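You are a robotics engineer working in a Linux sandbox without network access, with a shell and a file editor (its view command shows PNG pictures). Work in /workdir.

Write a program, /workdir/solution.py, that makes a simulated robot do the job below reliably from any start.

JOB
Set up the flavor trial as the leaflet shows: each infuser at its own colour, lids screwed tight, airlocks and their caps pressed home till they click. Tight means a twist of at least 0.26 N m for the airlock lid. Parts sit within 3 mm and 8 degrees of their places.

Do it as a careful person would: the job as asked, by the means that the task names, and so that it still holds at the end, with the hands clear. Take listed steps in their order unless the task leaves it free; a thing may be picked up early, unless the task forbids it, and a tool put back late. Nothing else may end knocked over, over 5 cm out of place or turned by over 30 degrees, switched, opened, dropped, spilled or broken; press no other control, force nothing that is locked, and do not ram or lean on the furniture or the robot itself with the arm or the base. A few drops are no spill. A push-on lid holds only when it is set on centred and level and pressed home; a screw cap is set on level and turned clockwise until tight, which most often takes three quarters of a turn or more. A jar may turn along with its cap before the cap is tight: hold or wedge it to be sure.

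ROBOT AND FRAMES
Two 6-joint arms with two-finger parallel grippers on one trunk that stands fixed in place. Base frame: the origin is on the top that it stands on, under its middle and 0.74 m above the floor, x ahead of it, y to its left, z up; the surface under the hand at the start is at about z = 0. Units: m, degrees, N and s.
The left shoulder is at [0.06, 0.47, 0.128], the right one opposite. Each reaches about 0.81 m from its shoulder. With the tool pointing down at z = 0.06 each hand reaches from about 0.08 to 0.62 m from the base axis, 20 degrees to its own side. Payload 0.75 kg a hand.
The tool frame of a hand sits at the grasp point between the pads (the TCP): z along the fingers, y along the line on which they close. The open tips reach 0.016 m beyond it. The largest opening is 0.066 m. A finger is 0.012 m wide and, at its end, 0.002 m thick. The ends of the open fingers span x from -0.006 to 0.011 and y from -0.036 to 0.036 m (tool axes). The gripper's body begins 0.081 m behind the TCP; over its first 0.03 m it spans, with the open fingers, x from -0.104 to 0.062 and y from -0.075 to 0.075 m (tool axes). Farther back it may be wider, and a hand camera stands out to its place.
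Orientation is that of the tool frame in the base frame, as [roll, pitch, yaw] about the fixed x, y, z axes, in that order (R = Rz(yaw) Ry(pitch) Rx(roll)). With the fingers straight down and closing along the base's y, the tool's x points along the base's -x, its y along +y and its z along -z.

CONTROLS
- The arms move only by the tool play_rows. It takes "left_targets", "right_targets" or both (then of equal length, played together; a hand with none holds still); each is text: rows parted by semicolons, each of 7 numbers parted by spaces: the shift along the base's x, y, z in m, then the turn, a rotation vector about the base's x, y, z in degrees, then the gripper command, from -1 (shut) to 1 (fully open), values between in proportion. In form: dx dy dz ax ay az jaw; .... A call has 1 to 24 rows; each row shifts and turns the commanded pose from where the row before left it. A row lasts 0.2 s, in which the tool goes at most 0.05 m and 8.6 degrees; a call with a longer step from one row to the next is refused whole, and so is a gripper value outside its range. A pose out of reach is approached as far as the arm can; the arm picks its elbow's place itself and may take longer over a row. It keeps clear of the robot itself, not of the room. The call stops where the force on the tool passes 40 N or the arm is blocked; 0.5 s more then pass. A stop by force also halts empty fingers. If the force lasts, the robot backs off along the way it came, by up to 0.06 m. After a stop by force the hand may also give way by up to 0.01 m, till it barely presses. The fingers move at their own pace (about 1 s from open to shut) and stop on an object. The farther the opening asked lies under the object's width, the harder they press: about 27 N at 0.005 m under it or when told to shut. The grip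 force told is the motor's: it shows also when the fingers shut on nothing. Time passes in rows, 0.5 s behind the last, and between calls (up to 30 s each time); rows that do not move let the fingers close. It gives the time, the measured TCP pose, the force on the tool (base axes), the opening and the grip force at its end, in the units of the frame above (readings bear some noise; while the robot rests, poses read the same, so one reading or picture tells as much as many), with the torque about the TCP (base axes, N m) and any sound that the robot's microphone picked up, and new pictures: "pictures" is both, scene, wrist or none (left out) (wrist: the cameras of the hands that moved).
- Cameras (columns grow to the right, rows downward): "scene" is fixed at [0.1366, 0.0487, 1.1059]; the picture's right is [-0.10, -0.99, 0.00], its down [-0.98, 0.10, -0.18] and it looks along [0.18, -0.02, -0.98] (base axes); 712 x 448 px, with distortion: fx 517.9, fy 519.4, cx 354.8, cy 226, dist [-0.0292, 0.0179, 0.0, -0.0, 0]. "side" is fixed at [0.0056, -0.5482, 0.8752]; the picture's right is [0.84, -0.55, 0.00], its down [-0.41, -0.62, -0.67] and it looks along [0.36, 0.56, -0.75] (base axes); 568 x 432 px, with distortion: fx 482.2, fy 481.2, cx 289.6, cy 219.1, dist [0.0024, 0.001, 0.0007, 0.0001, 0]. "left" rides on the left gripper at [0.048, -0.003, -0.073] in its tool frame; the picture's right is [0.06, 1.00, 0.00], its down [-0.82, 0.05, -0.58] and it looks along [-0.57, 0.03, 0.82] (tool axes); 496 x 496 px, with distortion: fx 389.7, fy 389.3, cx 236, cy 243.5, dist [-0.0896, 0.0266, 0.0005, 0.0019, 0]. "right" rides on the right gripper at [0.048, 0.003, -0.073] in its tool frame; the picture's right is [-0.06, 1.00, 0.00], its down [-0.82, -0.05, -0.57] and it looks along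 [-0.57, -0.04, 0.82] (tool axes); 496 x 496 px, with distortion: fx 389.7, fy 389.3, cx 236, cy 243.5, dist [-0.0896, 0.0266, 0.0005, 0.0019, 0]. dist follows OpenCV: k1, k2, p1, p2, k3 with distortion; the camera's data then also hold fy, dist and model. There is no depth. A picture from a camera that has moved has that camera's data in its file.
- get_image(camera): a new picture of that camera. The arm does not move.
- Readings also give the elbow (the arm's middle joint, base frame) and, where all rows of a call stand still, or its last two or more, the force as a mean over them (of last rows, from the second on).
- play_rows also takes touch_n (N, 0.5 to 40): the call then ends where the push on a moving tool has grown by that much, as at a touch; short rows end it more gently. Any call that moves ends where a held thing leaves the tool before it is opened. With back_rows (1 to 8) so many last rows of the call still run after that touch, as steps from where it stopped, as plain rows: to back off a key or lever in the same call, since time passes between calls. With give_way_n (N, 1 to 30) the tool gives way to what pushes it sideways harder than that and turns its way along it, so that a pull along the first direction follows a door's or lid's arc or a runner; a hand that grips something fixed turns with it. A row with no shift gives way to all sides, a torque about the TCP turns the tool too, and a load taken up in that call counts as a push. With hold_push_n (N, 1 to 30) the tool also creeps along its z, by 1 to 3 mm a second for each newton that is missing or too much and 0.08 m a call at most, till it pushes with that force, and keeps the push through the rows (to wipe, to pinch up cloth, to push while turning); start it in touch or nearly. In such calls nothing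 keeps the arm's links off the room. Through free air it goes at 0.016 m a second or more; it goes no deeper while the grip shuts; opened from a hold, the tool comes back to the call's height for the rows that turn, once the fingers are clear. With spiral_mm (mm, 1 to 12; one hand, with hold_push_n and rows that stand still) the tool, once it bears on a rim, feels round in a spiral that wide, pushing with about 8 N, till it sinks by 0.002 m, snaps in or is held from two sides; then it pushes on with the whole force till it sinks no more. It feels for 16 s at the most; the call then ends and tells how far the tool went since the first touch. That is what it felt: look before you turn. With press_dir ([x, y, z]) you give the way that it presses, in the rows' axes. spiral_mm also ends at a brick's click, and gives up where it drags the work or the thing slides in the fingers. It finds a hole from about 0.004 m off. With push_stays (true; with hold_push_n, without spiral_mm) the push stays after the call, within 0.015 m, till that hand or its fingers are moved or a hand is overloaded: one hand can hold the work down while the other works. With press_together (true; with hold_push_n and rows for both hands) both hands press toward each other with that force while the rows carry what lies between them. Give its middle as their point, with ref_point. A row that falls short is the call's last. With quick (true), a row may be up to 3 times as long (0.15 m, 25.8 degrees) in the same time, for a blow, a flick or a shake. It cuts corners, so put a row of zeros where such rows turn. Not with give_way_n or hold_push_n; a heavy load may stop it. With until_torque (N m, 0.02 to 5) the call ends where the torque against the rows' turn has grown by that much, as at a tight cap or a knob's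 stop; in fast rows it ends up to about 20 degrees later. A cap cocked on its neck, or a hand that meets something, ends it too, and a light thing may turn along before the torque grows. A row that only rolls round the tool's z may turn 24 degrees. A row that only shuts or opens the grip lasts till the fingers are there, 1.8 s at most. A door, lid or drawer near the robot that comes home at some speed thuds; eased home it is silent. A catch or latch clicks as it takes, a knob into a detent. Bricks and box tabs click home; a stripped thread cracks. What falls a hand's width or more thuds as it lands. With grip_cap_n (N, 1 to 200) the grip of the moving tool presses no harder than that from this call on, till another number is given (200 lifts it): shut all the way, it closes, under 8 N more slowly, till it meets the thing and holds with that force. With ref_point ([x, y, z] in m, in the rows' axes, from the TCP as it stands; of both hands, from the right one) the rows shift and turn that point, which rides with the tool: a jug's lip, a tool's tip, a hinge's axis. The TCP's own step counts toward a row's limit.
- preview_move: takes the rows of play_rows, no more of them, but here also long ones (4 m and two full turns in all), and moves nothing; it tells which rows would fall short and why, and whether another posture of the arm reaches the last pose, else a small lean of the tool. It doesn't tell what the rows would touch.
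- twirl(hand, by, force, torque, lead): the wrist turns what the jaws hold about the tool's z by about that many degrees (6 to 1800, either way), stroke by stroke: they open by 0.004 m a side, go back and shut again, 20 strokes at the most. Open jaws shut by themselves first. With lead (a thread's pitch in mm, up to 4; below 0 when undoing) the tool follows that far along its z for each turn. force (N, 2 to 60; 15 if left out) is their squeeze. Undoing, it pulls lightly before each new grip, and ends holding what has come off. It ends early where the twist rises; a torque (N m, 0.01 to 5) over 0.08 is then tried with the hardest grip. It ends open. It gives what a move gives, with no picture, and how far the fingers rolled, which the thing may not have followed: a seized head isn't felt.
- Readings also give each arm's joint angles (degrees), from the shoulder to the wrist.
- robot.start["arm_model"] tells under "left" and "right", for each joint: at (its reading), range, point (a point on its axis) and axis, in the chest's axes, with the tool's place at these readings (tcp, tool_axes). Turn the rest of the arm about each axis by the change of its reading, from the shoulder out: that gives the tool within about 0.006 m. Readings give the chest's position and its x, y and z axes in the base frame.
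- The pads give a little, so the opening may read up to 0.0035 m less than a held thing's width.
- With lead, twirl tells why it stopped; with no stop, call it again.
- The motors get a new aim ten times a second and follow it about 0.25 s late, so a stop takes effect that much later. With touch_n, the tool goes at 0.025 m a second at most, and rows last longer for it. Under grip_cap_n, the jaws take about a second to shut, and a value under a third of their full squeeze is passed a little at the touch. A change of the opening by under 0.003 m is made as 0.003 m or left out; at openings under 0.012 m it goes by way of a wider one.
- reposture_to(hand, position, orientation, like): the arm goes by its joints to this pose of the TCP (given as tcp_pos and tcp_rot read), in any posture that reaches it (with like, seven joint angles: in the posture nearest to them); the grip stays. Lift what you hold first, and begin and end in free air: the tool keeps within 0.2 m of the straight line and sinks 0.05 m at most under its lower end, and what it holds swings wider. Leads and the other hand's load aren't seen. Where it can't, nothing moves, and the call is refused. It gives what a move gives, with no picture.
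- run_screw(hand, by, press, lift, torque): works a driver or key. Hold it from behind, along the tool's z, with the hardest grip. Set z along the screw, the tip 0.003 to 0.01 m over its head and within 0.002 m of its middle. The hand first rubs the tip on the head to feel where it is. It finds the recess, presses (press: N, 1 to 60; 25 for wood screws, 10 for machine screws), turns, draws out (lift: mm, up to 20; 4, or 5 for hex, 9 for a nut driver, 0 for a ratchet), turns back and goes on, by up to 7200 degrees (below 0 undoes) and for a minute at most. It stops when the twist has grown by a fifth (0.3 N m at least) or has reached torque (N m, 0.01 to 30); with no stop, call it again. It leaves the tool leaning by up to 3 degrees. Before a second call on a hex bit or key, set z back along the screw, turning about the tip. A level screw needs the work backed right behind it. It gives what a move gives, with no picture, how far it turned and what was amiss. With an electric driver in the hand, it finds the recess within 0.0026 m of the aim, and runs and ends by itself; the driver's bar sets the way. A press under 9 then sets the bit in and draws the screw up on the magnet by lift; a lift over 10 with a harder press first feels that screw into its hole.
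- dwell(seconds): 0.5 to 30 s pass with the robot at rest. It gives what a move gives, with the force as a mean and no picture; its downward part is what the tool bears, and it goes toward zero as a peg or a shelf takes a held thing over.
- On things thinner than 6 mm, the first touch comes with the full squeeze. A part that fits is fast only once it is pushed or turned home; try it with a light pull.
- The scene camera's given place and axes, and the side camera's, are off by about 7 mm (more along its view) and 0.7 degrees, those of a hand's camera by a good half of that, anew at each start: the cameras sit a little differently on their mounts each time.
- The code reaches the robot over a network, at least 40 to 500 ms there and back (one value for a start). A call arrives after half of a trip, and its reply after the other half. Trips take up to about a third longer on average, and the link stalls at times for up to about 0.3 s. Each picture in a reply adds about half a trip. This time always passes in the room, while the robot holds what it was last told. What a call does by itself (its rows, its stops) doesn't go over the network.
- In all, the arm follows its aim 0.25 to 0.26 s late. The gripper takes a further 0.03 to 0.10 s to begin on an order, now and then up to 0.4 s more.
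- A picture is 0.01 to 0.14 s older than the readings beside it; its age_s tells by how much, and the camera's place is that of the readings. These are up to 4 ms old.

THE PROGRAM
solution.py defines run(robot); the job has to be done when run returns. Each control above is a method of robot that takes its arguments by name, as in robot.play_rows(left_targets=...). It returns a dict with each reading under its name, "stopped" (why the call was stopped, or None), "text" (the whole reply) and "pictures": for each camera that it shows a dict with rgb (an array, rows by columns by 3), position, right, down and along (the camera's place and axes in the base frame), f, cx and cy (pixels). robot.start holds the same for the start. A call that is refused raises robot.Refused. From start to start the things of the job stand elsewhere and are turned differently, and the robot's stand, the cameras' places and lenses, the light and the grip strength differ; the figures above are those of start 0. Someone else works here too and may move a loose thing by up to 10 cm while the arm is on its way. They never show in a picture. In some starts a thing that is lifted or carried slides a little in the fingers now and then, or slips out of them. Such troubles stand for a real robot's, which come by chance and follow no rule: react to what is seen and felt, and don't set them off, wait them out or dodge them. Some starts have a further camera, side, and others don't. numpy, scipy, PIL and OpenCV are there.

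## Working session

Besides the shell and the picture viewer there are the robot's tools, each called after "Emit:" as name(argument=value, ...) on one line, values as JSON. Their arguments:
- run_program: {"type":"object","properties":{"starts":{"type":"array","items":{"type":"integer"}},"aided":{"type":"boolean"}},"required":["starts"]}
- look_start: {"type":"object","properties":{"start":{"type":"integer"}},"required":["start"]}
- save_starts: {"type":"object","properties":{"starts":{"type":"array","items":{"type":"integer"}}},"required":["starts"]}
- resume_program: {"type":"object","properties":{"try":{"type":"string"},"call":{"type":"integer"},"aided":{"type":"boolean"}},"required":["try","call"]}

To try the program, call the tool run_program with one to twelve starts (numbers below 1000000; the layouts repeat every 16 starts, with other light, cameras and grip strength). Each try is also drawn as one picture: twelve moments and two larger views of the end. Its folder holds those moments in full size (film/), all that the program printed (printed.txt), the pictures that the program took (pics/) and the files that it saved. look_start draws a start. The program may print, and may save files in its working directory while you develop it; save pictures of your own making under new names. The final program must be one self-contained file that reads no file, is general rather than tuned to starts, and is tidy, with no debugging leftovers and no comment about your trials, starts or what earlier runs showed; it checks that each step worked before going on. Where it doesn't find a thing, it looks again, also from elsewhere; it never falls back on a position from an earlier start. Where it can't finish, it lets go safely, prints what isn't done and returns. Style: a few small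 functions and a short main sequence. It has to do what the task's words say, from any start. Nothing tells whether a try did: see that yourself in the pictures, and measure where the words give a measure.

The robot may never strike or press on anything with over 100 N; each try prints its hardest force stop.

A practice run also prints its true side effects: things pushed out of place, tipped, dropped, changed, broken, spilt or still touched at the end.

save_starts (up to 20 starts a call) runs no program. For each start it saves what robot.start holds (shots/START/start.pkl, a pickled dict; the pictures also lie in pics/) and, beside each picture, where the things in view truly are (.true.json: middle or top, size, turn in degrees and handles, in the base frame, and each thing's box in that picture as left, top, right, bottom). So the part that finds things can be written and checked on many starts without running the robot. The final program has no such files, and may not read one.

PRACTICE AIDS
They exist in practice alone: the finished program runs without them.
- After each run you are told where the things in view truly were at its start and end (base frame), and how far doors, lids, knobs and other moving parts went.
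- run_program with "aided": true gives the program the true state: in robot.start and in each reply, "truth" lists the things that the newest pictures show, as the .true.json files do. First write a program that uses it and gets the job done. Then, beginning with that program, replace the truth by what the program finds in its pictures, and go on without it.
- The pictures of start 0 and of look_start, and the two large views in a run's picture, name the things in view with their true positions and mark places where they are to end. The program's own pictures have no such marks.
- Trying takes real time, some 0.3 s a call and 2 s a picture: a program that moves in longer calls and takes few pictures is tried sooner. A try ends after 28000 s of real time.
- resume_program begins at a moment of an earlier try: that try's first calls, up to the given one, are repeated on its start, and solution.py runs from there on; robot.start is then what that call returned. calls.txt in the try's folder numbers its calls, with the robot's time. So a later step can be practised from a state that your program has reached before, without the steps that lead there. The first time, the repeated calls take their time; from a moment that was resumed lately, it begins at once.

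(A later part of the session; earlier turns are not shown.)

```bash
cd /workdir && cat src/45_plan.py src/50_skills.py
```

```text
# ---------------------------------------------------------------- choosing how to take and put

STANDOFF = 0.055
TURNS = DEG * np.arange(0, 360, 10)
# How far the hand may lean from a part's axis (degrees), and what that costs.
STANDING_TILTS = {0: 0, -12: 0.2, 12: 0.4, -24: 1, 24: 1.5, -36: 3, 36: 3.5, 46: 6}
LYING_TILTS = {-42: 0, -55: 1, -70: 3, 55: 4, 70: 6, -90: 6, 90: 7, -110: 8, 110: 8, -130: 9, 130: 9}
DETOUR = 6.0
PEEKS = MM * np.array(list(product(range(-130, 60, 10), range(0, 80, 10), (18, 30, 42))))


@dataclass
class Move:
    cost: float
    part: Thing
    slot: int
    arm: Arm = None
    take: np.ndarray = None    # the tool's pose at the part
    opening: float = WIDEST
    direct: bool = False       # whether it goes straight to its slot, without a stop on the table


def grasp_of(kind, tilt, hold):
    """The tool's pose in the frame of a part that it holds."""
    return shift(z=hold) @ leaning(0, tilt * DEG) @ shift(-PAD, 0, -kind.depth)


def opening_for(kind, gap=0.008):
    return min(2 * (kind.radius + gap), WIDEST)


def peek_pose(kind, grasp):
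    """A near pose of the tool, in the frame of the part when home, from which its camera sees past the held part to its place."""
    def pixels(points):
        p = apply(inv(grasp @ CAMERA), points)
        return 50 + 83 * p[..., :2] / p[..., 2:]

    way, sight = PEEKS[norm(PEEKS).argmin()], np.ones((100, 100), np.uint8)
    if kind in GOES_ON:
        for shape in (kind.outline(), *apply(grasp, finger_outlines(2 * kind.radius))):
            cv2.fillConvexPoly(sight, cv2.convexHull(pixels(shape).astype(np.int32)), 0)
        seen = sample(sight, pixels(ring(GOES_ON[kind].radius, 0)[::2, :3] - PEEKS[:, None])).mean(1)
        way = PEEKS[np.argmin(norm(PEEKS) - 0.2 * seen)]
    return shift(*way) @ shift(z=kind.entry - kind.seat) @ grasp


def work_cost(bench, arm, poses, opening, solids, bound=np.inf):
    """What it costs to be at each of these poses: strain of the arm and want of room."""
    cost = max(arm.strain(pose) for pose in poses)
    if cost >= bound:
        return np.inf
    balls = [arm.balls(pose, opening) for pose in poses]
    lowest = min(points[:, 2].min() for points, _ in balls)
    return cost + excess(-min(bench.room(each, solids, -0.009) for each in balls), -0.012, 0.004) + excess(-lowest, 0, 0.002)


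def best_turn(bench, arm, poses_at, opening, solids, turns=TURNS):
    """The cheapest turn about a part's axis, and its cost. Staying as the hand is now has a small advantage."""
    best = np.inf, None
    for turn in turns:
        poses = poses_at(turn)
        change = min(angle_between(poses[0], arm.pose) / (8 * DEG), 1) * 0.8 + 0.2 * abs(arm.inverse(poses[0])[5]) / np.pi
        best = min(best, (change + work_cost(bench, arm, poses, opening, solids, best[0] - change), turn), key=lambda option: option[0])
    return best


def plan(bench, part, slot, direct=False):
    """The best way to take a part that is meant for a slot, or (slot None) for a better place on the table."""
    kind, moves = part.kind, [Move(np.inf, part, slot)]
    around_part, around_place = bench.solids([part, *bench.stack(part.slot)]), bench.solids([part, *bench.stack(slot)])
    standing, upside_down = part.pose[2, 2] > 0.9, part.pose[2, 2] < -0.9
    for (tilt, awkward), arm in product((STANDING_TILTS if standing else LYING_TILTS).items(), bench.arms):
        grasp = grasp_of(kind, tilt, kind.height / 2 if upside_down else kind.hold)
        if awkward > min(move.cost for move in moves):
            continue
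        takes = []
        for opening, cramped in {opening_for(kind, 0.0045): 1.5, opening_for(kind): 0}.items():
            cost, turn = best_turn(bench, arm, lambda t: [part.pose @ spin(t) @ grasp @ shift(z=-z) for z in (0, STANDOFF / 2, STANDOFF)], opening, around_part)
            takes.append((cost + cramped + awkward, opening, turn))
        cost, opening, turn = min(takes)
        if cost < np.inf:
            take = part.pose @ spin(turn) @ grasp
            if slot is not None and not upside_down:
                moves.append(Move(cost + plan_put(bench, arm, kind, grasp, slot, around_place)[0], part, slot, arm, take, opening, True))
            if not direct and not (standing and kind is THERMOMETER):
                moves.append(Move(cost - 0.7 * awkward + DETOUR + 1, part, slot, arm, take, opening))
    return min(moves, key=lambda move: move.cost)


def plan_put(bench, arm, kind, grasp, slot, solids):
    tool = shift(z=kind.release - kind.seat) @ grasp
    poses = np.array([tool, tool @ shift(z=-STANDOFF), peek_pose(kind, grasp)])
    return best_turn(bench, arm, lambda t: bench.place(kind, slot) @ spin(t) @ poses, opening_for(kind), solids)


def plan_stop(bench, arm):
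    """Where and how to put the held part down so that it is easy to take on to the holder: the part's pose."""
    part, kind, solids = arm.held, arm.held.kind, bench.solids()
    spots = np.array([(x, y, 0.02) for x in np.arange(0.1, 0.52, 0.02) for y in np.arange(-0.24, 0.25, 0.02)])
    rooms = np.array([min(bench.room((p[None], np.zeros(1)), solids, -1), 0.075) - 0.1 * abs(p[1]) for p in spots])
    options = []
    for _ in range(4):
        at = spots[rooms.argmax()]
        rooms[norm(spots - at) < 0.06] = -1
        for tilt, heading in [(0, 0)] * (0 in kind.tilts) + [(90, heading) for heading in TURNS[::3]]:
            rest = resting(kind, shift(*at[:2]) @ spin(heading), tilt)
            cost, turn = best_turn(bench, arm, lambda t: [rest @ spin(t) @ arm.grasp @ shift(z=-z) for z in (0, STANDOFF)],
                                   opening_for(kind), solids, TURNS[::18] if tilt else TURNS)
            if cost < min([40, *(option[0] for option in options)]):
                onward = plan(bench.foresee(kind), Thing(kind, part.look, rest), WELL if kind is THERMOMETER else 1, direct=True)
                options.append((cost + min(onward.cost, 40), rest @ spin(turn)))
    if not options:
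        raise Mishap(f"there is no room to put the {kind.name} down")
    return min(options, key=lambda option: option[0])[1]


def next_move(bench, kind):
    """Pairs the loose parts of a kind with their slots, and gives the easiest of these moves."""
    loose = sorted((part for part in bench.parts if part.kind is kind and part.slot is None), key=lambda part: part.middle()[1, 3])
    free = [slot for slot in ([WELL] if kind is THERMOMETER else range(WELL)) if all(part.kind is not kind for part in bench.stack(slot))]
    slots = [bench.tags.index(part.look) for part in loose] if kind is INFUSER else sorted(free, key=lambda slot: bench.place(kind, slot)[1, 3])
    move = min((plan(bench, part, slot) for part, slot in zip(loose, slots)), key=lambda move: move.cost - (move.slot == 1))
    if move.arm is None:
        raise Mishap(f"the {kind.name} is out of reach")
    return move


# ---------------------------------------------------------------- taking and putting

def pick_up(bench, move):
    """Looks at the part from close by till the plan holds, closes on it and checks the grip. Gives the final plan."""
    part, kind = move.part, move.part.kind
    for _ in range(4):
        arm = move.arm
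        arm.opening = move.opening
        bench.travel(arm, move.take @ shift(z=-STANDOFF))
        if not bench.examine(arm.view(), part):
            raise Mishap(f"the {kind.name} is not where it was")
        move = plan(bench, part, move.slot)
        if move.arm is arm and apart(arm.pose, move.take @ shift(z=-STANDOFF)) < 0.015 and angle_between(arm.pose, move.take) < 12 * DEG:
            break
    else:
        raise Mishap(f"no way to take the {kind.name} was found")
    arm.opening, seen = move.opening, part.middle()
    line_up(arm, move.take @ shift(z=kind.hold + kind.depth - kind.height - 0.02), 1.2 * MM)
    if not bench.examine(arm.view(), part, 3) or apart(part.middle(), seen) > 0.004:
        raise Mishap(f"the {kind.name} has moved")
    reach_in(arm, shift(*(part.middle() - seen)[:3, 3]) @ move.take)
    arm.grip(0)
    arm.held, arm.grasp, part.slot = part, squared(inv(part.pose) @ arm.pose), None
    check_grip(arm)
    return move


def line_up(arm, pose, within=0.7 * MM):
    """Brings the tool exactly to a pose close by."""
    arm.aim = arm.q
    arm.go(arm.line(shift(z=0.006) @ pose))
    arm.settle(pose, within)


def reach_in(arm, pose):
    """Brings the open fingers round a part."""
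    arm.go(arm.line(pose, 0.01))
    if 0.003 < (inv(arm.pose) @ pose)[2, 3] < 0.008:
        arm.aim = arm.q
        arm.go(arm.line(pose, 0.01))
    if (inv(arm.pose) @ pose)[2, 3] > 0.004:
        arm.blocked()


def untwisted(grasp):
    """The same grasp with the round part turned about its axis so that the fingers close along its y."""
    return spin(np.pi / 2 - bearing(grasp[:3, 1])) @ grasp


def squared(grasp):
    """The grasp that the pads make of it: they bring the part to their middle, with its axis across their line."""
    grasp = untwisted(grasp)
    return shift(grasp[0, 3], 0, grasp[2, 3]) @ pitch(np.arctan2(grasp[0, 2], grasp[2, 2]))


def holding(arm):
    return 1.4 * arm.held.kind.radius < arm.width < 2 * arm.held.kind.radius + 0.002


def check_grip(arm):
    if not holding(arm):
        raise Mishap(f"the {arm.held.kind.name} is not between the fingers as it should be")


def see_held(arm, view):
    """Measures how the part lies in the fingers. Tells whether it is seen there."""
    part, kind = arm.held, HELD_BODY if arm.held.kind is BODY else arm.held.kind
    check_grip(arm)
    grasp = squared(arm.grasp)
    for slide in (2, 6):
        found = fit(view, kind.edges, arm.pose @ inv(grasp), spread(slide, 0.7, slide, 0.7, 1.5 * slide, 0.01), apply(grasp, [PAD, 0, kind.depth]))
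        if found.match > kind.least:
            part.pose, arm.grasp = found.pose, untwisted(inv(found.pose) @ arm.pose)
            return True
    return False


def see_place(bench, view, kind, slot):
    """Measures where a part of this kind has to go: its pose when it is home."""
    seated = [part for part in bench.parts if part.slot is not None]
    at = np.array([*SLOTS[slot], HOLDER.height])
    found = fit(view.without(seated), HOLDER.edges, bench.holder.pose, spread(3, 3, 1.5, 0.2, 0.2, 0.7), at)
    place = shift(*apply(found.pose, [*SLOTS[slot], kind.seat]))
    if found.match < HOLDER.least or found.seen < 0.07:
        place = bench.place(kind, slot)
        if kind not in GOES_ON:
            raise Mishap("the holder is not where it was")
    else:
        bench.holder.pose = shift(*found.pose[:2, 3]) @ spin(bearing(found.pose[:3, 0]))
    if kind not in GOES_ON:
        return place
    base = next(part for part in bench.stack(slot) if part.kind is GOES_ON[kind])
    found = see_in_stack(view, base.kind, shift(z=base.kind.seat - kind.seat) @ place, 0.8)
    if found is None:
        raise Mishap(f"the {base.kind.name} is not seen in its place")
    base.pose = found.pose
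    return shift(z=kind.seat - kind.entry) @ shift(*apply(found.pose, [0, 0, kind.entry - base.kind.seat]))


def see_in_stack(view, kind, pose, rise):
    """Fits a part of a stack, which may have rocked in its pocket. Gives None if it is not there."""
    shape = MOUNTED_BODY if kind is BODY else kind
    found = fit(view, shape.edges, pose, spread(1.5, 1.5, rise, 1.5, 1.5, 0.01), UP * (0.03 - kind.seat))
    return found if found.match > shape.least and found.seen > 0.2 else None


def put_in(bench, arm, slot):
    """Lines the held part up with its place by sight and lowers it; where it meets a rim, it is lifted and lined up again."""
    part, kind = arm.held, arm.held.kind
    turn = plan_put(bench, arm, kind, squared(arm.grasp), slot, bench.solids(bench.stack(slot)))[1]
    low_enough = min(kind.release + 0.008, 0.6 * kind.entry + 0.4 * kind.release)
    for aside in MM * np.array([(0, 0), (0, 0), (1.3, 0), (-1.3, 0), (0, 1.3), (0, -1.3)]):
        bench.travel(arm, bench.place(kind, slot) @ spin(turn) @ peek_pose(kind, arm.grasp))
        view = arm.view()
        if not see_held(arm, view):
            raise Mishap(f"the {kind.name} is not seen in the fingers")
        seat = see_place(bench, view.without([part], 5), kind, slot)
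        lower(arm, seat @ spin(turn) @ shift(*aside) @ arm.grasp, kind)
        if see_held(arm, arm.view()) and apply(inv(seat) @ part.pose, ring(kind.radius, kind.seat)[:, :3])[:, 2].max() < low_enough:
            break
    else:
        raise Mishap(f"the {kind.name} does not go in")
    part.slot, part.pose = slot, seat
    let_go(arm)
    check_seat(arm.view(), part)
    part.done = arm.clicked or kind not in FASTENINGS


def lower(arm, seated, kind):
    """Takes the held part down through the entry of its place in short steps, till it is there or rests on something."""
    def at(height):
        return shift(z=height - kind.seat) @ seated

    arm.clicked = False
    line_up(arm, at(kind.entry + 0.005))
    end = kind.release - 0.002
    for height in np.linspace(kind.entry, end, int((kind.entry - end) / 0.005) + 2):
        arm.go(arm.line(at(height), 0.003))
        if (arm.pose - at(height))[2, 3] > 0.004:
            break


def let_go(arm):
    """Eases off, opens and draws back along the fingers."""
    part, arm.held = arm.held, None
    arm.play([arm.q])
    arm.grip(opening_for(part.kind))
    if part.kind is LID and part.slot is not None:
        come_off_lid(arm)
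    arm.go(arm.line(arm.pose @ shift(z=-STANDOFF)))


def come_off_lid(arm):
    """A lid may cling to one of the open pads and would be lifted with it. Sliding the fingers down a little frees it."""
    aside = 0
    for _ in range(4):
        arm.go(arm.line(shift(z=-0.003) @ arm.forward(arm.aim) @ shift(y=aside / 2)))
        found = fit(arm.view(), LID.edges, shift(z=0.003) @ arm.pose @ inv(squared(arm.grasp)), spread(2, 2.5, 3, 2, 2, 0.01))
        aside = apply(inv(arm.pose) @ found.pose, UP * LID.hold)[1]
        if abs(aside) < 0.0033:
            break


def check_seat(view, part):
    kind, seat = part.kind, part.pose
    found = see_in_stack(view, kind, *((shift(z=0.003) @ seat, 3) if kind is LID else (seat, 1.2)))
    if found is None:
        part.slot = part.pose = None
        raise Mishap(f"the {kind.name} did not stay in its place")
    part.pose = found.pose


def set_down(bench, arm):
    """Puts the held part on the table."""
    part, rest = arm.held, plan_stop(bench, arm)
    bench.travel(arm, shift(z=0.025) @ rest @ arm.grasp)
    see_held(arm, arm.view())
    line_up(arm, shift(z=0.01) @ rest @ arm.grasp, 0.002)
    arm.go(arm.line(shift(z=-0.001) @ rest @ arm.grasp, 0.004))
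    part.pose = rest
    let_go(arm)


# ---------------------------------------------------------------- screwing and pressing

TIGHT = 0.3    # N m beyond the friction of wrist and thread; the job asks for 0.26


def stand_over(bench, part, grasp, opening, roll=None):
    """Brings an upright hand over a part of a stack and looks at it. Gives the arm and the part's pose, taken as upright."""
    solids, place = bench.solids(bench.stack(part.slot)), bench.place(part.kind, part.slot)
    options = [(*best_turn(bench, arm, lambda t: [place @ spin(t) @ grasp], opening, solids), arm) for arm in bench.arms]
    _, turn, arm = min(options, key=lambda option: option[0] + 10 * option[2].span(place @ grasp))
    if roll is not None:
        turn += arm.sign * arm.inverse(place @ spin(turn) @ grasp)[5] - roll
    arm.opening = max(opening, 0.05)
    bench.travel(arm, arm.raised(place @ spin(turn) @ grasp, place[2, 3] + part.kind.height + 0.04))
    part.pose = place
    check_seat(arm.view(), part)
    return arm, shift(*apply(part.pose, UP * grasp[2, 3])) @ shift(z=-grasp[2, 3]) @ spin(turn)


def screw_down(bench, lid):
    """Runs the lid down its thread in long strokes. To tighten it, the jar is leant till it wedges in its pocket."""
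    grasp, running = shift(z=0.018) @ leaning(0), []
    for finishing in (False, False, True, False, True):
        arm, pose = stand_over(bench, lid, grasp, WIDEST, -155 * DEG)
        line_up(arm, shift(z=0.02) @ pose @ grasp, 1.2 * MM)
        reach_in(arm, pose @ grasp)
        arm.grip(0, 200 if finishing else 20)
        arm.held, arm.grasp = lid, grasp
        check_grip(arm)
        if finishing:
            lid.done = tighten(arm, pose, bench.holder.pose[:3, 1], np.median(running[:5])) > TIGHT
        else:
            running += [twist(arm, pose, 61 * DEG) for _ in range(5)]
        let_go(arm)
        if lid.done:
            return
    raise Mishap("the lid does not get tight")


def tighten(arm, centre, axis, friction):
    """Leans the stack about an axis, step by step, while turning its lid, and sets it upright again. Gives the largest twist."""
    most = 0
    for lean in np.arange(4.5, 9.1, 0.75) * DEG:
        most = max(most, twist(arm, centre, 7 * DEG, lean * axis) - friction)
        if most > 1.3 * TIGHT:
            break
    twist(arm, centre, 7 * DEG)
    return most


def twist(arm, centre, angle, lean=np.zeros(3)):
    """Turns the held lid clockwise, bearing on it lightly, with its stack leant by a rotation vector. Gives the wrist's torque."""
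    upright = shift(*centre[:2, 3], arm.pose[2, 3]) @ leaning(bearing(-arm.forward(arm.aim)[:3, 0]) - angle)
    q = arm.inverse(motion(np.r_[0, 0, 0, lean], np.r_[centre[:2, 3], 0.02]) @ upright) + arm.leaning_on(5 * -UP)
    arm.go([np.r_[q[:5], roll] for roll in np.linspace(arm.aim[5], q[5], int(angle / (6.5 * DEG)) + 2)[1:]])
    return -arm.pose[:3, 2] @ arm.reply[arm.name + "_moment"]


def press_home(bench, part):
    """Presses straight down, harder and harder, till the part snaps in. A body takes the fingers as a wedge in its mouth."""
    opening, sunk = (0.014, 0.01) if part.kind is BODY else (0.012, 0)
    grasp = shift(z=part.kind.height - sunk) @ leaning(0) @ shift(-PAD, 0, -0.015)
    arm, pose = stand_over(bench, part, grasp, opening)
    arm.opening, arm.clicked = opening, False
    line_up(arm, shift(z=sunk + 0.005) @ pose @ grasp)
    arm.go(arm.line(shift(z=0.001) @ pose @ grasp, 0.004))
    for force in range(8, 50, 5):
        q = arm.inverse(shift(z=(arm.pose - pose @ grasp)[2, 3]) @ pose @ grasp)
        if arm.play([q + arm.leaning_on(force * -UP)] * 2) or arm.clicked:
            break
    part.done = arm.clicked
    arm.play([arm.q])
    arm.go(arm.line(shift(z=sunk + 0.02) @ arm.pose))
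    if not part.done:
        raise Mishap(f"the {part.kind.name} did not click")


FASTENINGS = {LID: screw_down, BODY: press_home, CAP: press_home}
```

```bash
cd /workdir && cat src/90_main.py dev/log.py build.sh
```

```text
# ---------------------------------------------------------------- the job

def prepare(bench):
    """Learns where the things and the hands are."""
    bench.survey()
    calibrate(bench)
    bench.rack.pose = None
    bench.survey()


def locate(bench, part):
    """Has a closer look at a part where the fixed camera leaves a doubt."""
    if part.kind is THERMOMETER:
        bench.find_thermometer()
    elif part.pose is not None and (part.kind is BODY or part.likeness < 0.4):
        bench.inspect(part, part.pose)
    if part.pose is None:
        bench.search(part)


def clear_away(bench, part):
    """Moves a part aside if it would be hard to get at once the stacks have grown beside it."""
    if part.pose is None:
        bench.search(part)
    later = plan(bench.foresee(part.kind), part, 1).cost
    if later > 12 and later > (move := plan(bench, part, None)).cost + 1:
        set_down(bench, pick_up(bench, move).arm)


def advance(bench, kind):
    """Does the next thing that is left to do for the parts of a kind."""
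    parts = [part for part in bench.parts if part.kind is kind and not part.done]
    for part in parts:
        if part.slot is not None:
            return FASTENINGS[kind](bench, part)
        if part.pose is None:
            locate(bench, part)
    if parts:
        move = pick_up(bench, next_move(bench, kind))
        put_in(bench, move.arm, move.slot) if move.direct else set_down(bench, move.arm)


def recover(bench):
    """Frees the hands after a mishap, and sees whether the holder is still in its place."""
    for arm in bench.arms:
        part = arm.held
        if part and part.slot is None and holding(arm):
            put_in(bench, arm, WELL) if part.kind is THERMOMETER else set_down(bench, arm)
        elif part:
            if part.slot is None:
                part.pose = None
            let_go(arm)
        elif not arm.parked:
            arm.play([arm.q])
            arm.play(arm.line(arm.pose @ shift(z=-0.03)))
    bench.check_holder()


def persist(step, bench, *details):
    """Does a step, again and again till it works. Gives up when too much has gone wrong."""
    for attempt in range(8):
        try:
            if attempt:
                recover(bench)
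            return step(bench, *details)
        except (Mishap, bench.robot.Refused) as mishap:
            print("Trying again:", mishap)
    raise Mishap("too much went wrong")


def run(robot):
    bench = Bench(robot)
    try:
        persist(prepare, bench)
        for part in bench.parts[::-1]:
            persist(locate, bench, part)
        for part in bench.parts:
            if part.kind in (LID, BODY, BELL, CAP):
                persist(clear_away, bench, part)
        for kind in ORDER:
            while not all(part.done for part in bench.parts if part.kind is kind):
                persist(advance, bench, kind)
        print("The flavor trial is set up.")
    except Mishap:
        print("Not done:", ", ".join(part.kind.name for part in bench.parts if not part.done))
    for arm in bench.arms:
        bench.park(arm)


# ======================= dev layer (never in the final program)
import pickle as _pk, os as _os, time as _time, traceback as _tb, json as _json, sys as _sys
np.set_printoptions(suppress=True, precision=1, linewidth=220)
class _D: n = 0; truth = []; fits = []; ov = {}; robot = None; t = 0; bench = None; log = None
_CFG = _json.load(open('/workdir/dev/cfg.json'))
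def say(*a):
    if _D.log is None: _D.log = open('dev.txt', 'w')
    print('[%d]' % _D.n, *a, file=_D.log, flush=True)
class Recorder:
    def __init__(s, robot): s._r = robot; s.start = robot.start; s.Refused = robot.Refused
    def __getattr__(s, name):
        f = getattr(s._r, name)
        def g(**kw):
            o = f(**kw); _D.n += 1; _D.t = o.get('t', _D.t)
            if o.get('truth'): _D.truth = o['truth']
            for p in (o.get('pictures') or {}).values(): p['n'] = _D.n
            h = [l for l in o['text'].splitlines() if l.startswith('heard')]
            if h: say('   HEARD', h)
            if o.get('stopped'): say('   STOPPED', o['stopped'][:150])
            if _D.bench is not None and name != 'get_image':
                nm = 'left' if 'left_targets' in kw or kw.get('hand') == 'left' else 'right'; P = np.array(o[nm + '_tcp_pos']); fr = _sys._getframe(1); ch = []
                while fr and len(ch) < 4: ch.append(fr.f_code.co_name); fr = fr.f_back; ch = [c for c in ch if c not in ('play', '_play2', 'go', 'g')]
                T = sorted((t for t in _D.truth if norm(np.array(t['centre'][:2]) - P[:2]) < .05), key=lambda t: -t['centre'][2])[:3]
                if not hasattr(_D, 'cl'): _D.cl = open('calls.log', 'w')
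                print(_D.n, nm[0], '<'.join(ch[:2]), (P * 1000).round(1), 'F', np.array(o[nm + '_ft_force']), 'w %.1f' % (o[nm + '_grip_width'] * 1000), *['%s%s/%s/%.0f' % (t['name'].split()[-1][:3], [round(v * 1000) for v in t['centre']], t['tilt'], t['yaw']) for t in T], file=_D.cl, flush=True)
            return o
        return g
def _true(name, at):
    T = [t for t in _D.truth if name.split()[-1] in t['name'] and ('holder' in name) == ('holder' in t['name'])]
    return min(T, key=lambda t: norm(np.array(t['centre']) - at), default=None)
_fit = fit
def fit(view, edges_for, pose, sigma, pivot=np.zeros(3), draws=4000):
    f = _fit(view, edges_for, pose, sigma, pivot, draws); kind = getattr(edges_for, '__self__', None); n = view.picture.get('n', 0); who = _sys._getframe(1).f_code.co_name
    if who in ('refit', 'see_in_stack', '<genexpr>'): who = _sys._getframe(2).f_code.co_name
    if n not in _D.ov: _D.ov = {n: view.rgb[..., ::-1].copy()}; _os.makedirs('ov', exist_ok=True); _pk.dump(dict(view.picture, rgb=cv2.imencode('.png', view.rgb)[1]), open('ov/%04d.pic' % n, 'wb'))
    uv, _, seen = view.lay(edges_for((inv(f.pose) @ view.pose)[:3, 3]), f.pose); im = _D.ov[n]
    for p, s in zip(uv, seen):
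        if abs(p).max() < 5000: cv2.circle(im, (int(round(p[0])), int(round(p[1]))), 1, ((0, 255, 0) if f.match > getattr(kind, 'least', .3) else (0, 0, 255)) if s else (128, 128, 128), -1)
    cv2.imwrite('ov/%04d.jpg' % n, im[::-1, ::-1] if im.shape[0] == im.shape[1] else im)
    txt = ''; t = None
    if kind is not None:
        c = apply(f.pose, [0, 0, kind.height / 2]); t = _true(kind.name, c)
        txt = 'moved %s' % ((c - apply(pose, [0, 0, kind.height / 2])) * 1000) + (' tilt %.1f' % (np.arccos(min(f.pose[2, 2], 1)) / DEG))
        if t and norm(c - t['centre']) < .05: txt += ' | err %s tilt %s' % ((c - t['centre']) * 1000, t['tilt'])
    _D.fits.append(dict(n=n, who=who, kind=getattr(kind, 'name', None), cam=view.pose, open=cv2.imencode('.png', view.open)[1], prior=pose, sigma=sigma, pivot=pivot, pose=f.pose, match=f.match, truth=t))
    if who != '<genexpr>' or f.match > .45 or kind is THERMOMETER: say('  fit', who, getattr(kind, 'name', 'fingers').split()[-1], '%.2f/%.2f' % (f.match, f.seen), txt)
    return f
def _wrap(name, before=None, after=None):
    f = globals()[name]
    def g(*a, **k):
        if before: say(name, before(*a, **k))
        r = f(*a, **k)
        if after: say(name, '->', after(r, *a, **k))
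        return r
    globals()[name] = g
    for k in FASTENINGS:
        if FASTENINGS[k] is f: FASTENINGS[k] = g
def _mv(m):
    if m.arm is None: return 'none'
    g = untwisted(inv(m.part.pose) @ m.take)
    return '%s %s slot %s tilt %.0f head %.0f open %.0f cost %.1f turn %s at %s' % (m.part.kind.name, m.arm.name, m.slot, np.arctan2(g[0, 2], -g[2, 2]) / DEG, bearing(-m.take[:3, 0]) / DEG, m.opening * 1000, m.cost, m.direct, m.part.middle()[:3, 3] * 1000)
def _T(at):
    L = _true('lid', at); J = _true('jar', at - [0, 0, .05]); H = _true('holder', at)
    if not (L and J and H): return ''
    return '| lid %s/%s rel %.0f jar %.0f holder %s %.0f' % ([round(v * 1000) for v in L['centre']], L['tilt'], (L['yaw'] - J['yaw']) % 360, J['yaw'], [round(v * 1000) for v in H['centre'][:2]], H['yaw'])
def _st(a): r = a.reply; return 'F %s Mz %.2f w %.1f g %.0f' % (np.array(r[a.name + '_ft_force']), r[a.name + '_moment'][2], a.width * 1000, r[a.name + '_gripper_force'])
_wrap('pick_up', lambda b, m: _mv(m), lambda r, b, m: _mv(r) + ' ' + _st(r.arm) + ' grasp off %s' % ((inv(r.arm.grasp) @ shift(z=r.part.kind.hold))[:3, 3] * 1000))
_wrap('reach_in', None, lambda r, a, p: '%s %s' % ((inv(p) @ a.pose)[:3, 3] * 1000, _st(a)))
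_wrap('lower', None, lambda r, a, s, k: '%s %s' % (r, ' '.join(_D.trace[-12:])))
_wrap('twist', None, lambda r, a, c, an, l=np.zeros(3): '%.2f lean %.1f q6 %.0f off %s z %.1f %s %s' % (r, norm(l) / DEG, a.sign * a.q[5] / DEG, (a.pose - c)[:2, 3] * 1000, a.pose[2, 3] * 1000, _st(a), _T(c[:3, 3])))
for _n in ('screw_down', 'press_home'): _wrap(_n, lambda b, p: '%s slot %s' % (p.kind.name, p.slot))
_wrap('spot', None, lambda r, v, t, *a: '%s %.2f %s%s' % (t.kind.name, r[0], r[1][:2, 3] * 1000, ' fallen' if a and a[0] else ''))
_wrap('set_down', lambda b, a: a.held.kind.name)
_play = Arm.play; _D.trace = []
def _play2(s, path, **kw):
    r = _play(s, path, **kw); who = _sys._getframe(1).f_code.co_name; who2 = _sys._getframe(2).f_code.co_name if who == 'go' else who
    e = (s.pose - s.forward(path[-1]))[:3, 3] * 1000
    if who2 == 'line_up': _D.trace = []
    if who2 == 'settle' and _sys._getframe(4).f_code.co_name == 'lower': _D.trace.append('s(%.1f,%.1f,%.1f)' % tuple(e))
    if who2 == 'lower':
        _D.trace.append('%.0f(%.1f,%.1f,%.1f|%.0f)' % (_sys._getframe(2).f_locals['height'] * 1000, *e, s.reply[s.name + '_ft_force'][2]))
    if who2 == 'press_home': L = _sys._getframe(2 if who == 'go' else 1).f_locals; say('   press', L.get('force'), (s.pose - L['pose'] @ L['grasp'])[:3, 3] * 1000, _st(s))
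    return r
Arm.play = _play2
def _dump(bench):
    rs = bench.robot; bench.robot = None
    for a in bench.arms: a.robot = None
    keep = [a.reply for a in bench.arms]
    for a in bench.arms: a.reply = {k: v for k, v in a.reply.items() if k != 'pictures'}
    st = dict(arms=[dict(vars(a)) for a in bench.arms], bench={k: v for k, v in vars(bench).items() if k not in ('arms', 'parts', 'holder', 'rack', 'thermometer', 'misses')},
              things=[{k: v for k, v in vars(t).items() if k != 'kind'} for t in [bench.holder, bench.rack, *bench.parts]])
    st['bench']['clutter'] = bench.clutter.astype(np.float16)
    st['bench']['bare'] = (dict(bench.bare.picture, rgb=cv2.imencode('.png', bench.bare.rgb)[1]), bench.bare.pose, cv2.imencode('.png', bench.bare.open)[1])
    _os.makedirs('st', exist_ok=True); _pk.dump(st, open('st/%d.pkl' % _D.n, 'wb'))
    bench.robot = rs
    for a, r in zip(bench.arms, keep): a.robot = rs; a.reply = r
def _step(f):
    def g(bench, *a):
        if f.__name__ == 'advance':
            _dump(bench); say('=== advance', a[0].name, 't %.0f' % _D.t)
            if a[0].name == _CFG.get('stop_at'): raise KeyboardInterrupt
        elif f.__name__ in ('locate', 'clear_away') and getattr(_D, 'resumed', 0) and _sys._getframe(1).f_code.co_name == 'persist': return
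        elif f.__name__ == 'recover': say('=== recover')
        try: f(bench, *a)
        except (Mishap, bench.robot.Refused) as m:
            if _sys._getframe(1).f_code.co_name == 'persist':
                say('!!! MISHAP', m); _D.mishaps = getattr(_D, 'mishaps', 0) + 1
                if _D.mishaps >= _CFG.get('mishaps', 3): raise KeyboardInterrupt
            raise
    return g
_prepare = prepare
def prepare(bench):
    _D.bench = bench
    if bench.robot.start.get('t', 0) < 1 : return _prepare(bench)
    _D.resumed = 1
    run_dir, _D.n = _CFG['resume']; st = _pk.load(open('/workdir/runs/%s/st/%d.pkl' % (run_dir, _D.n), 'rb'))
    for a, d in zip(bench.arms, st['arms']): vars(a).update(d, robot=bench.robot)
    vars(bench).update(st['bench'], robot=bench.robot); bench.clutter = bench.clutter.astype(np.float32)
    p, c, o = bench.bare; bench.bare = View(dict(p, rgb=cv2.imdecode(p['rgb'], 1)), c); bench.bare.open = cv2.imdecode(o, 0)
    for t, d in zip([bench.holder, bench.rack, *bench.parts], st['things']): vars(t).update(d)
advance, locate, clear_away, recover, prepare = map(_step, (advance, locate, clear_away, recover, prepare))
_init = Arm.__init__
def _init2(s, robot, name):
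    if robot.start.get('t', 0) >= 1 or 'arm_model' not in robot.start:
        class R: start = _pk.load(open('/workdir/shots/0/start.pkl', 'rb'))
        _init(s, R, name); s.robot = robot
    else: _init(s, robot, name)
Arm.__init__ = _init2
_run = run
def run(robot):
    t0 = _time.time()
    try: _run(Recorder(robot))
    except KeyboardInterrupt: pass
    except Exception: say(_tb.format_exc()); print(_tb.format_exc()[-900:])
    finally:
        _pk.dump(_D.fits, open('fits.pkl', 'wb')); say('END t %.0f real %.0f cpu %.0f mem %.0f' % (_D.t, _time.time() - t0, _time.process_time(), __import__('resource').getrusage(0).ru_maxrss / 1e3))
#!/bin/bash
# usage: build.sh [dev files...]  -> solution.py
cd /workdir; cat src/*.py "$@" > solution.py; python3 -m py_compile solution.py && wc -l solution.py
```

```bash
cd /workdir && cat dev/t44.py; python3 dev/t44.py 040 2>&1 | cut -c1-230 | head -90
```

```text
import re,glob,sys,collections
for kind in ('jar','infuser','lid','airlock body','airlock bell','airlock cap','thermometer'):
    out=[]
    for f in sorted(glob.glob(f'runs/{sys.argv[1]}_*/dev.txt')):
        cur=None;n=0;o=''
        for l in open(f):
            if '=== advance' in l or 'END' in l:
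                if n: o+=' %d'%n
                cur=l.split('advance ')[-1].rsplit(' t ',1)[0]; n=0
            if cur==kind and '] lower ->' in l: n+=1
        out.append(o.strip())
    print(kind,' | '.join(out))
jar 1 1 1 | 1 1 2 | 2 1 1 | 4 1 1 | 2 1 1 | 1 1 6 1 | 1 1 2 | 1 1 1 2
infuser 1 1 1 | 1 1 1 | 1 1 1 | 1 1 1 | 1 1 6 6 6 6 6 6 | 1 1 1 | 1 1 1 | 1 1 1
lid 1 2 6 | 1 1 1 | 1 | 1 1 2 |  | 1 1 2 | 1 1 1 | 4 2
airlock body 1 1 1 | 1 1 1 |  |  |  | 1 1 1 | 1 6 4 1 | 
airlock bell 1 1 1 | 1 1 |  |  |  | 1 | 1 1 | 
airlock cap 1 1 1 |  |  |  |  |  |  | 
thermometer 1 |  |  |  |  |  |  | 
```

```bash
cd /workdir && cat dev/lib.py dev/sub.py dev/t46.py dl.sh cl.sh mo.py; ls runs | tail -30
```

```text
import glob,pickle,json,sys
exec(''.join(open(f).read() for f in sorted(glob.glob('/workdir/src/*.py'))))
np.set_printoptions(suppress=True, precision=1, linewidth=220)
def load_fits(run):
    d=sorted(glob.glob(f'/workdir/runs/{run}*'))[0]; F=pickle.load(open(d+'/fits.pkl','rb'))
    for f in F: f['dir']=d
    return F
def view_of(f):
    p=pickle.load(open('%s/ov/%04d.pic'%(f['dir'],f['n']),'rb')); p['rgb']=cv2.imdecode(p['rgb'],1)
    v=View(p,f['cam']); v.open=cv2.imdecode(f['open'],0); return v
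def draw(v,edges_for,pose,col=(0,255,0),im=None):
    im=v.rgb[...,::-1].copy() if im is None else im
    uv,_,seen=v.lay(edges_for((inv(pose)@v.pose)[:3,3]),pose)
    for p,s in zip(uv,seen):
        if abs(p).max()<5000: cv2.circle(im,(int(round(p[0])),int(round(p[1]))),1,col if s else (128,128,128),-1)
    return im
class _R: pass
def bench_at(run, call):
    d=sorted(glob.glob(f'/workdir/runs/{run}*'))[0]; st=pickle.load(open(f'{d}/st/{call}.pkl','rb'))
    r=_R(); r.start=pickle.load(open('/workdir/shots/0/start.pkl','rb')); b=Bench(r)
    for a,x in zip(b.arms,st['arms']): vars(a).update(x,robot=r)
    vars(b).update(st['bench'],robot=r); b.clutter=b.clutter.astype(np.float32)
    for t,x in zip([b.holder,b.rack,*b.parts],st['things']): vars(t).update(x)
    return b
def pic_of(run,n):
    d=sorted(glob.glob(f'/workdir/runs/{run}*'))[0]; p=pickle.load(open('%s/ov/%04d.pic'%(d,n),'rb')); p['rgb']=cv2.imdecode(p['rgb'],1); return p
def load_drops(run='039'):
    D=[]
    for f in sorted(glob.glob(f'/workdir/runs/{run}_start*/drops.pkl')):
        for d in pickle.load(open(f,'rb')): d['s']=int(f.split('start')[1].split('/')[0]); D.append(d)
    return D
def kept(p):
    v=View(dict(p,rgb=cv2.imdecode(p['rgb'],1)),p['cam']); v.open=cv2.imdecode(p['open'],0); return v
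KINDS={k.name:k for k in (HOLDER,RACK,*ORDER)}
sys.path.insert(0,'/workdir')
from mont import mont
def crop(im,c,r): c=np.array(c).astype(int)+400; return cv2.copyMakeBorder(im,400,400,400,400,0)[c[1]-r:c[1]+r,c[0]-r:c[0]+r].copy()
def sub(p,*pairs):
    p='/workdir/'+p; s=open(p).read()
    for a,b in zip(pairs[::2],pairs[1::2]):
        assert s.count(a)==1,(p,a,s.count(a)); s=s.replace(a,b)
    open(p,'w').write(s)
def between(p,a,b,new):
    p='/workdir/'+p; s=open(p).read(); i=s.index(a); j=s.index(b,i+1) if b else len(s); open(p,'w').write(s[:i]+new+s[j:])
exec(open('/workdir/dev/lib.py').read())
import re
C=[]
for d in sorted(glob.glob('runs/03[4-7]_*')+glob.glob('runs/040_*')):
    try: F=load_fits(d[5:])
    except Exception: continue
    last=-99
    for i,f in enumerate(F):
        if f['who']=='see_held' and f['kind']=='airlock body' and f['truth'] and f['pose'][2,2]>.9:
            G=[g for g in F[i:i+4] if g['n']==f['n'] and g['who']=='see_place' and g['kind'] in('lid','holder')]
            if len(G)<2 or norm(np.array(f['truth']['centre'])-apply(f['pose'],[0,0,.039]))>.02: continue
            first=f['n']-last>20; last=f['n']
            if not first: continue
            g=G[1] if G[1]['truth'] and norm(np.array(G[1]['truth']['centre'])-G[1]['pose'][:3,3])<.03 else G[0]
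            if g['match']<.4 or not g['truth']: continue
            k=KINDS[g['kind']]; common=apply(g['pose'],[0,0,k.height/2])-g['truth']['centre']
            C.append((d[5:],f,common,view_of(f)))
R=lambda **k: replace(HELD_BODY,**k)
W=HELD_BODY.walls
V={'prior':None,'now':HELD_BODY,'inner':R(walls=W+((.0166,.027,.078),)),'r176':R(walls=((.0176,.025,.078),W[1])),'stem':R(walls=W+((.0166,.027,.078),(.0038,.001,.013)),rings=HELD_BODY.rings)}
out={k:[] for k in V}
for d,f,common,v in C:
    eye=(inv(f['prior'])@v.pose)[:3,3]; s='%s %d view %3.0f'%(d,f['n'],np.degrees(np.arctan2(norm(eye[:2]),eye[2]-.06)))
    for k,m in V.items():
        r=fit(v,m.edges,f['prior'],f['sigma'],f['pivot']) if m else None; p=r.pose if m else f['prior']
        e=(apply(p,[0,0,.039])-f['truth']['centre']-common)*1000; out[k].append(norm(e[:2]))
        s+=' | %s %4.1f %4.1f t%.1f %.2f'%(k,e[:2]@unit((v.pose-p)[:2,3]),e[2],np.degrees(np.arccos(min(p[2,2],1))),r.match if m else 0)
    print(s,'T',f['truth']['tilt'])
print({k:(round(np.mean(x),2),round(np.max(x),1)) for k,x in out.items()})
#!/bin/bash
awk -v a=$3 -v b=$4 '{n=substr($1,2)+0} n>=a && n<=b' runs/$1_start$2/dev.txt | cut -c1-${5:-200}
#!/bin/bash
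# cl.sh RUN START from to
awk -v a=$3 -v b=$4 '$1>=a && $1<=b' runs/$1_start$2/calls.log | cut -c1-${5:-175}
import sys,glob,cv2,pickle
from mont import mont
# mo.py RUN start:n,start:n [cols] [scale] [raw]
ims=[];ns=sys.argv[2].split(',')
for x in ns:
    s,n=x.split(':'); d=glob.glob(f'runs/{sys.argv[1]}_start{s}')[0]
    if len(sys.argv)>5: im=cv2.imdecode(pickle.load(open(f'{d}/ov/{int(n):04d}.pic','rb'))['rgb'],1)[...,::-1]; ims.append((im[::-1,::-1] if im.shape[0]==im.shape[1] else im).copy())
    else: ims.append(cv2.imread(f'{d}/ov/{int(n):04d}.jpg'))
mont(ims,'v/a.png',cols=int(sys.argv[3]) if len(sys.argv)>3 else 3,scale=float(sys.argv[4]) if len(sys.argv)>4 else 1,labels=ns)
037_start35
037_start36
037_start39
037_start40
037_start43
038_start43
039_start32
039_start33
039_start35
039_start36
039_start38
039_start45
040_start48
040_start49
040_start52
040_start53
040_start54
040_start57
040_start58
040_start60
041_start48
041_start49
041_start53
042_start49
043_start49
044_start48
044_start49
045_start48
045_start53
045_start58
```

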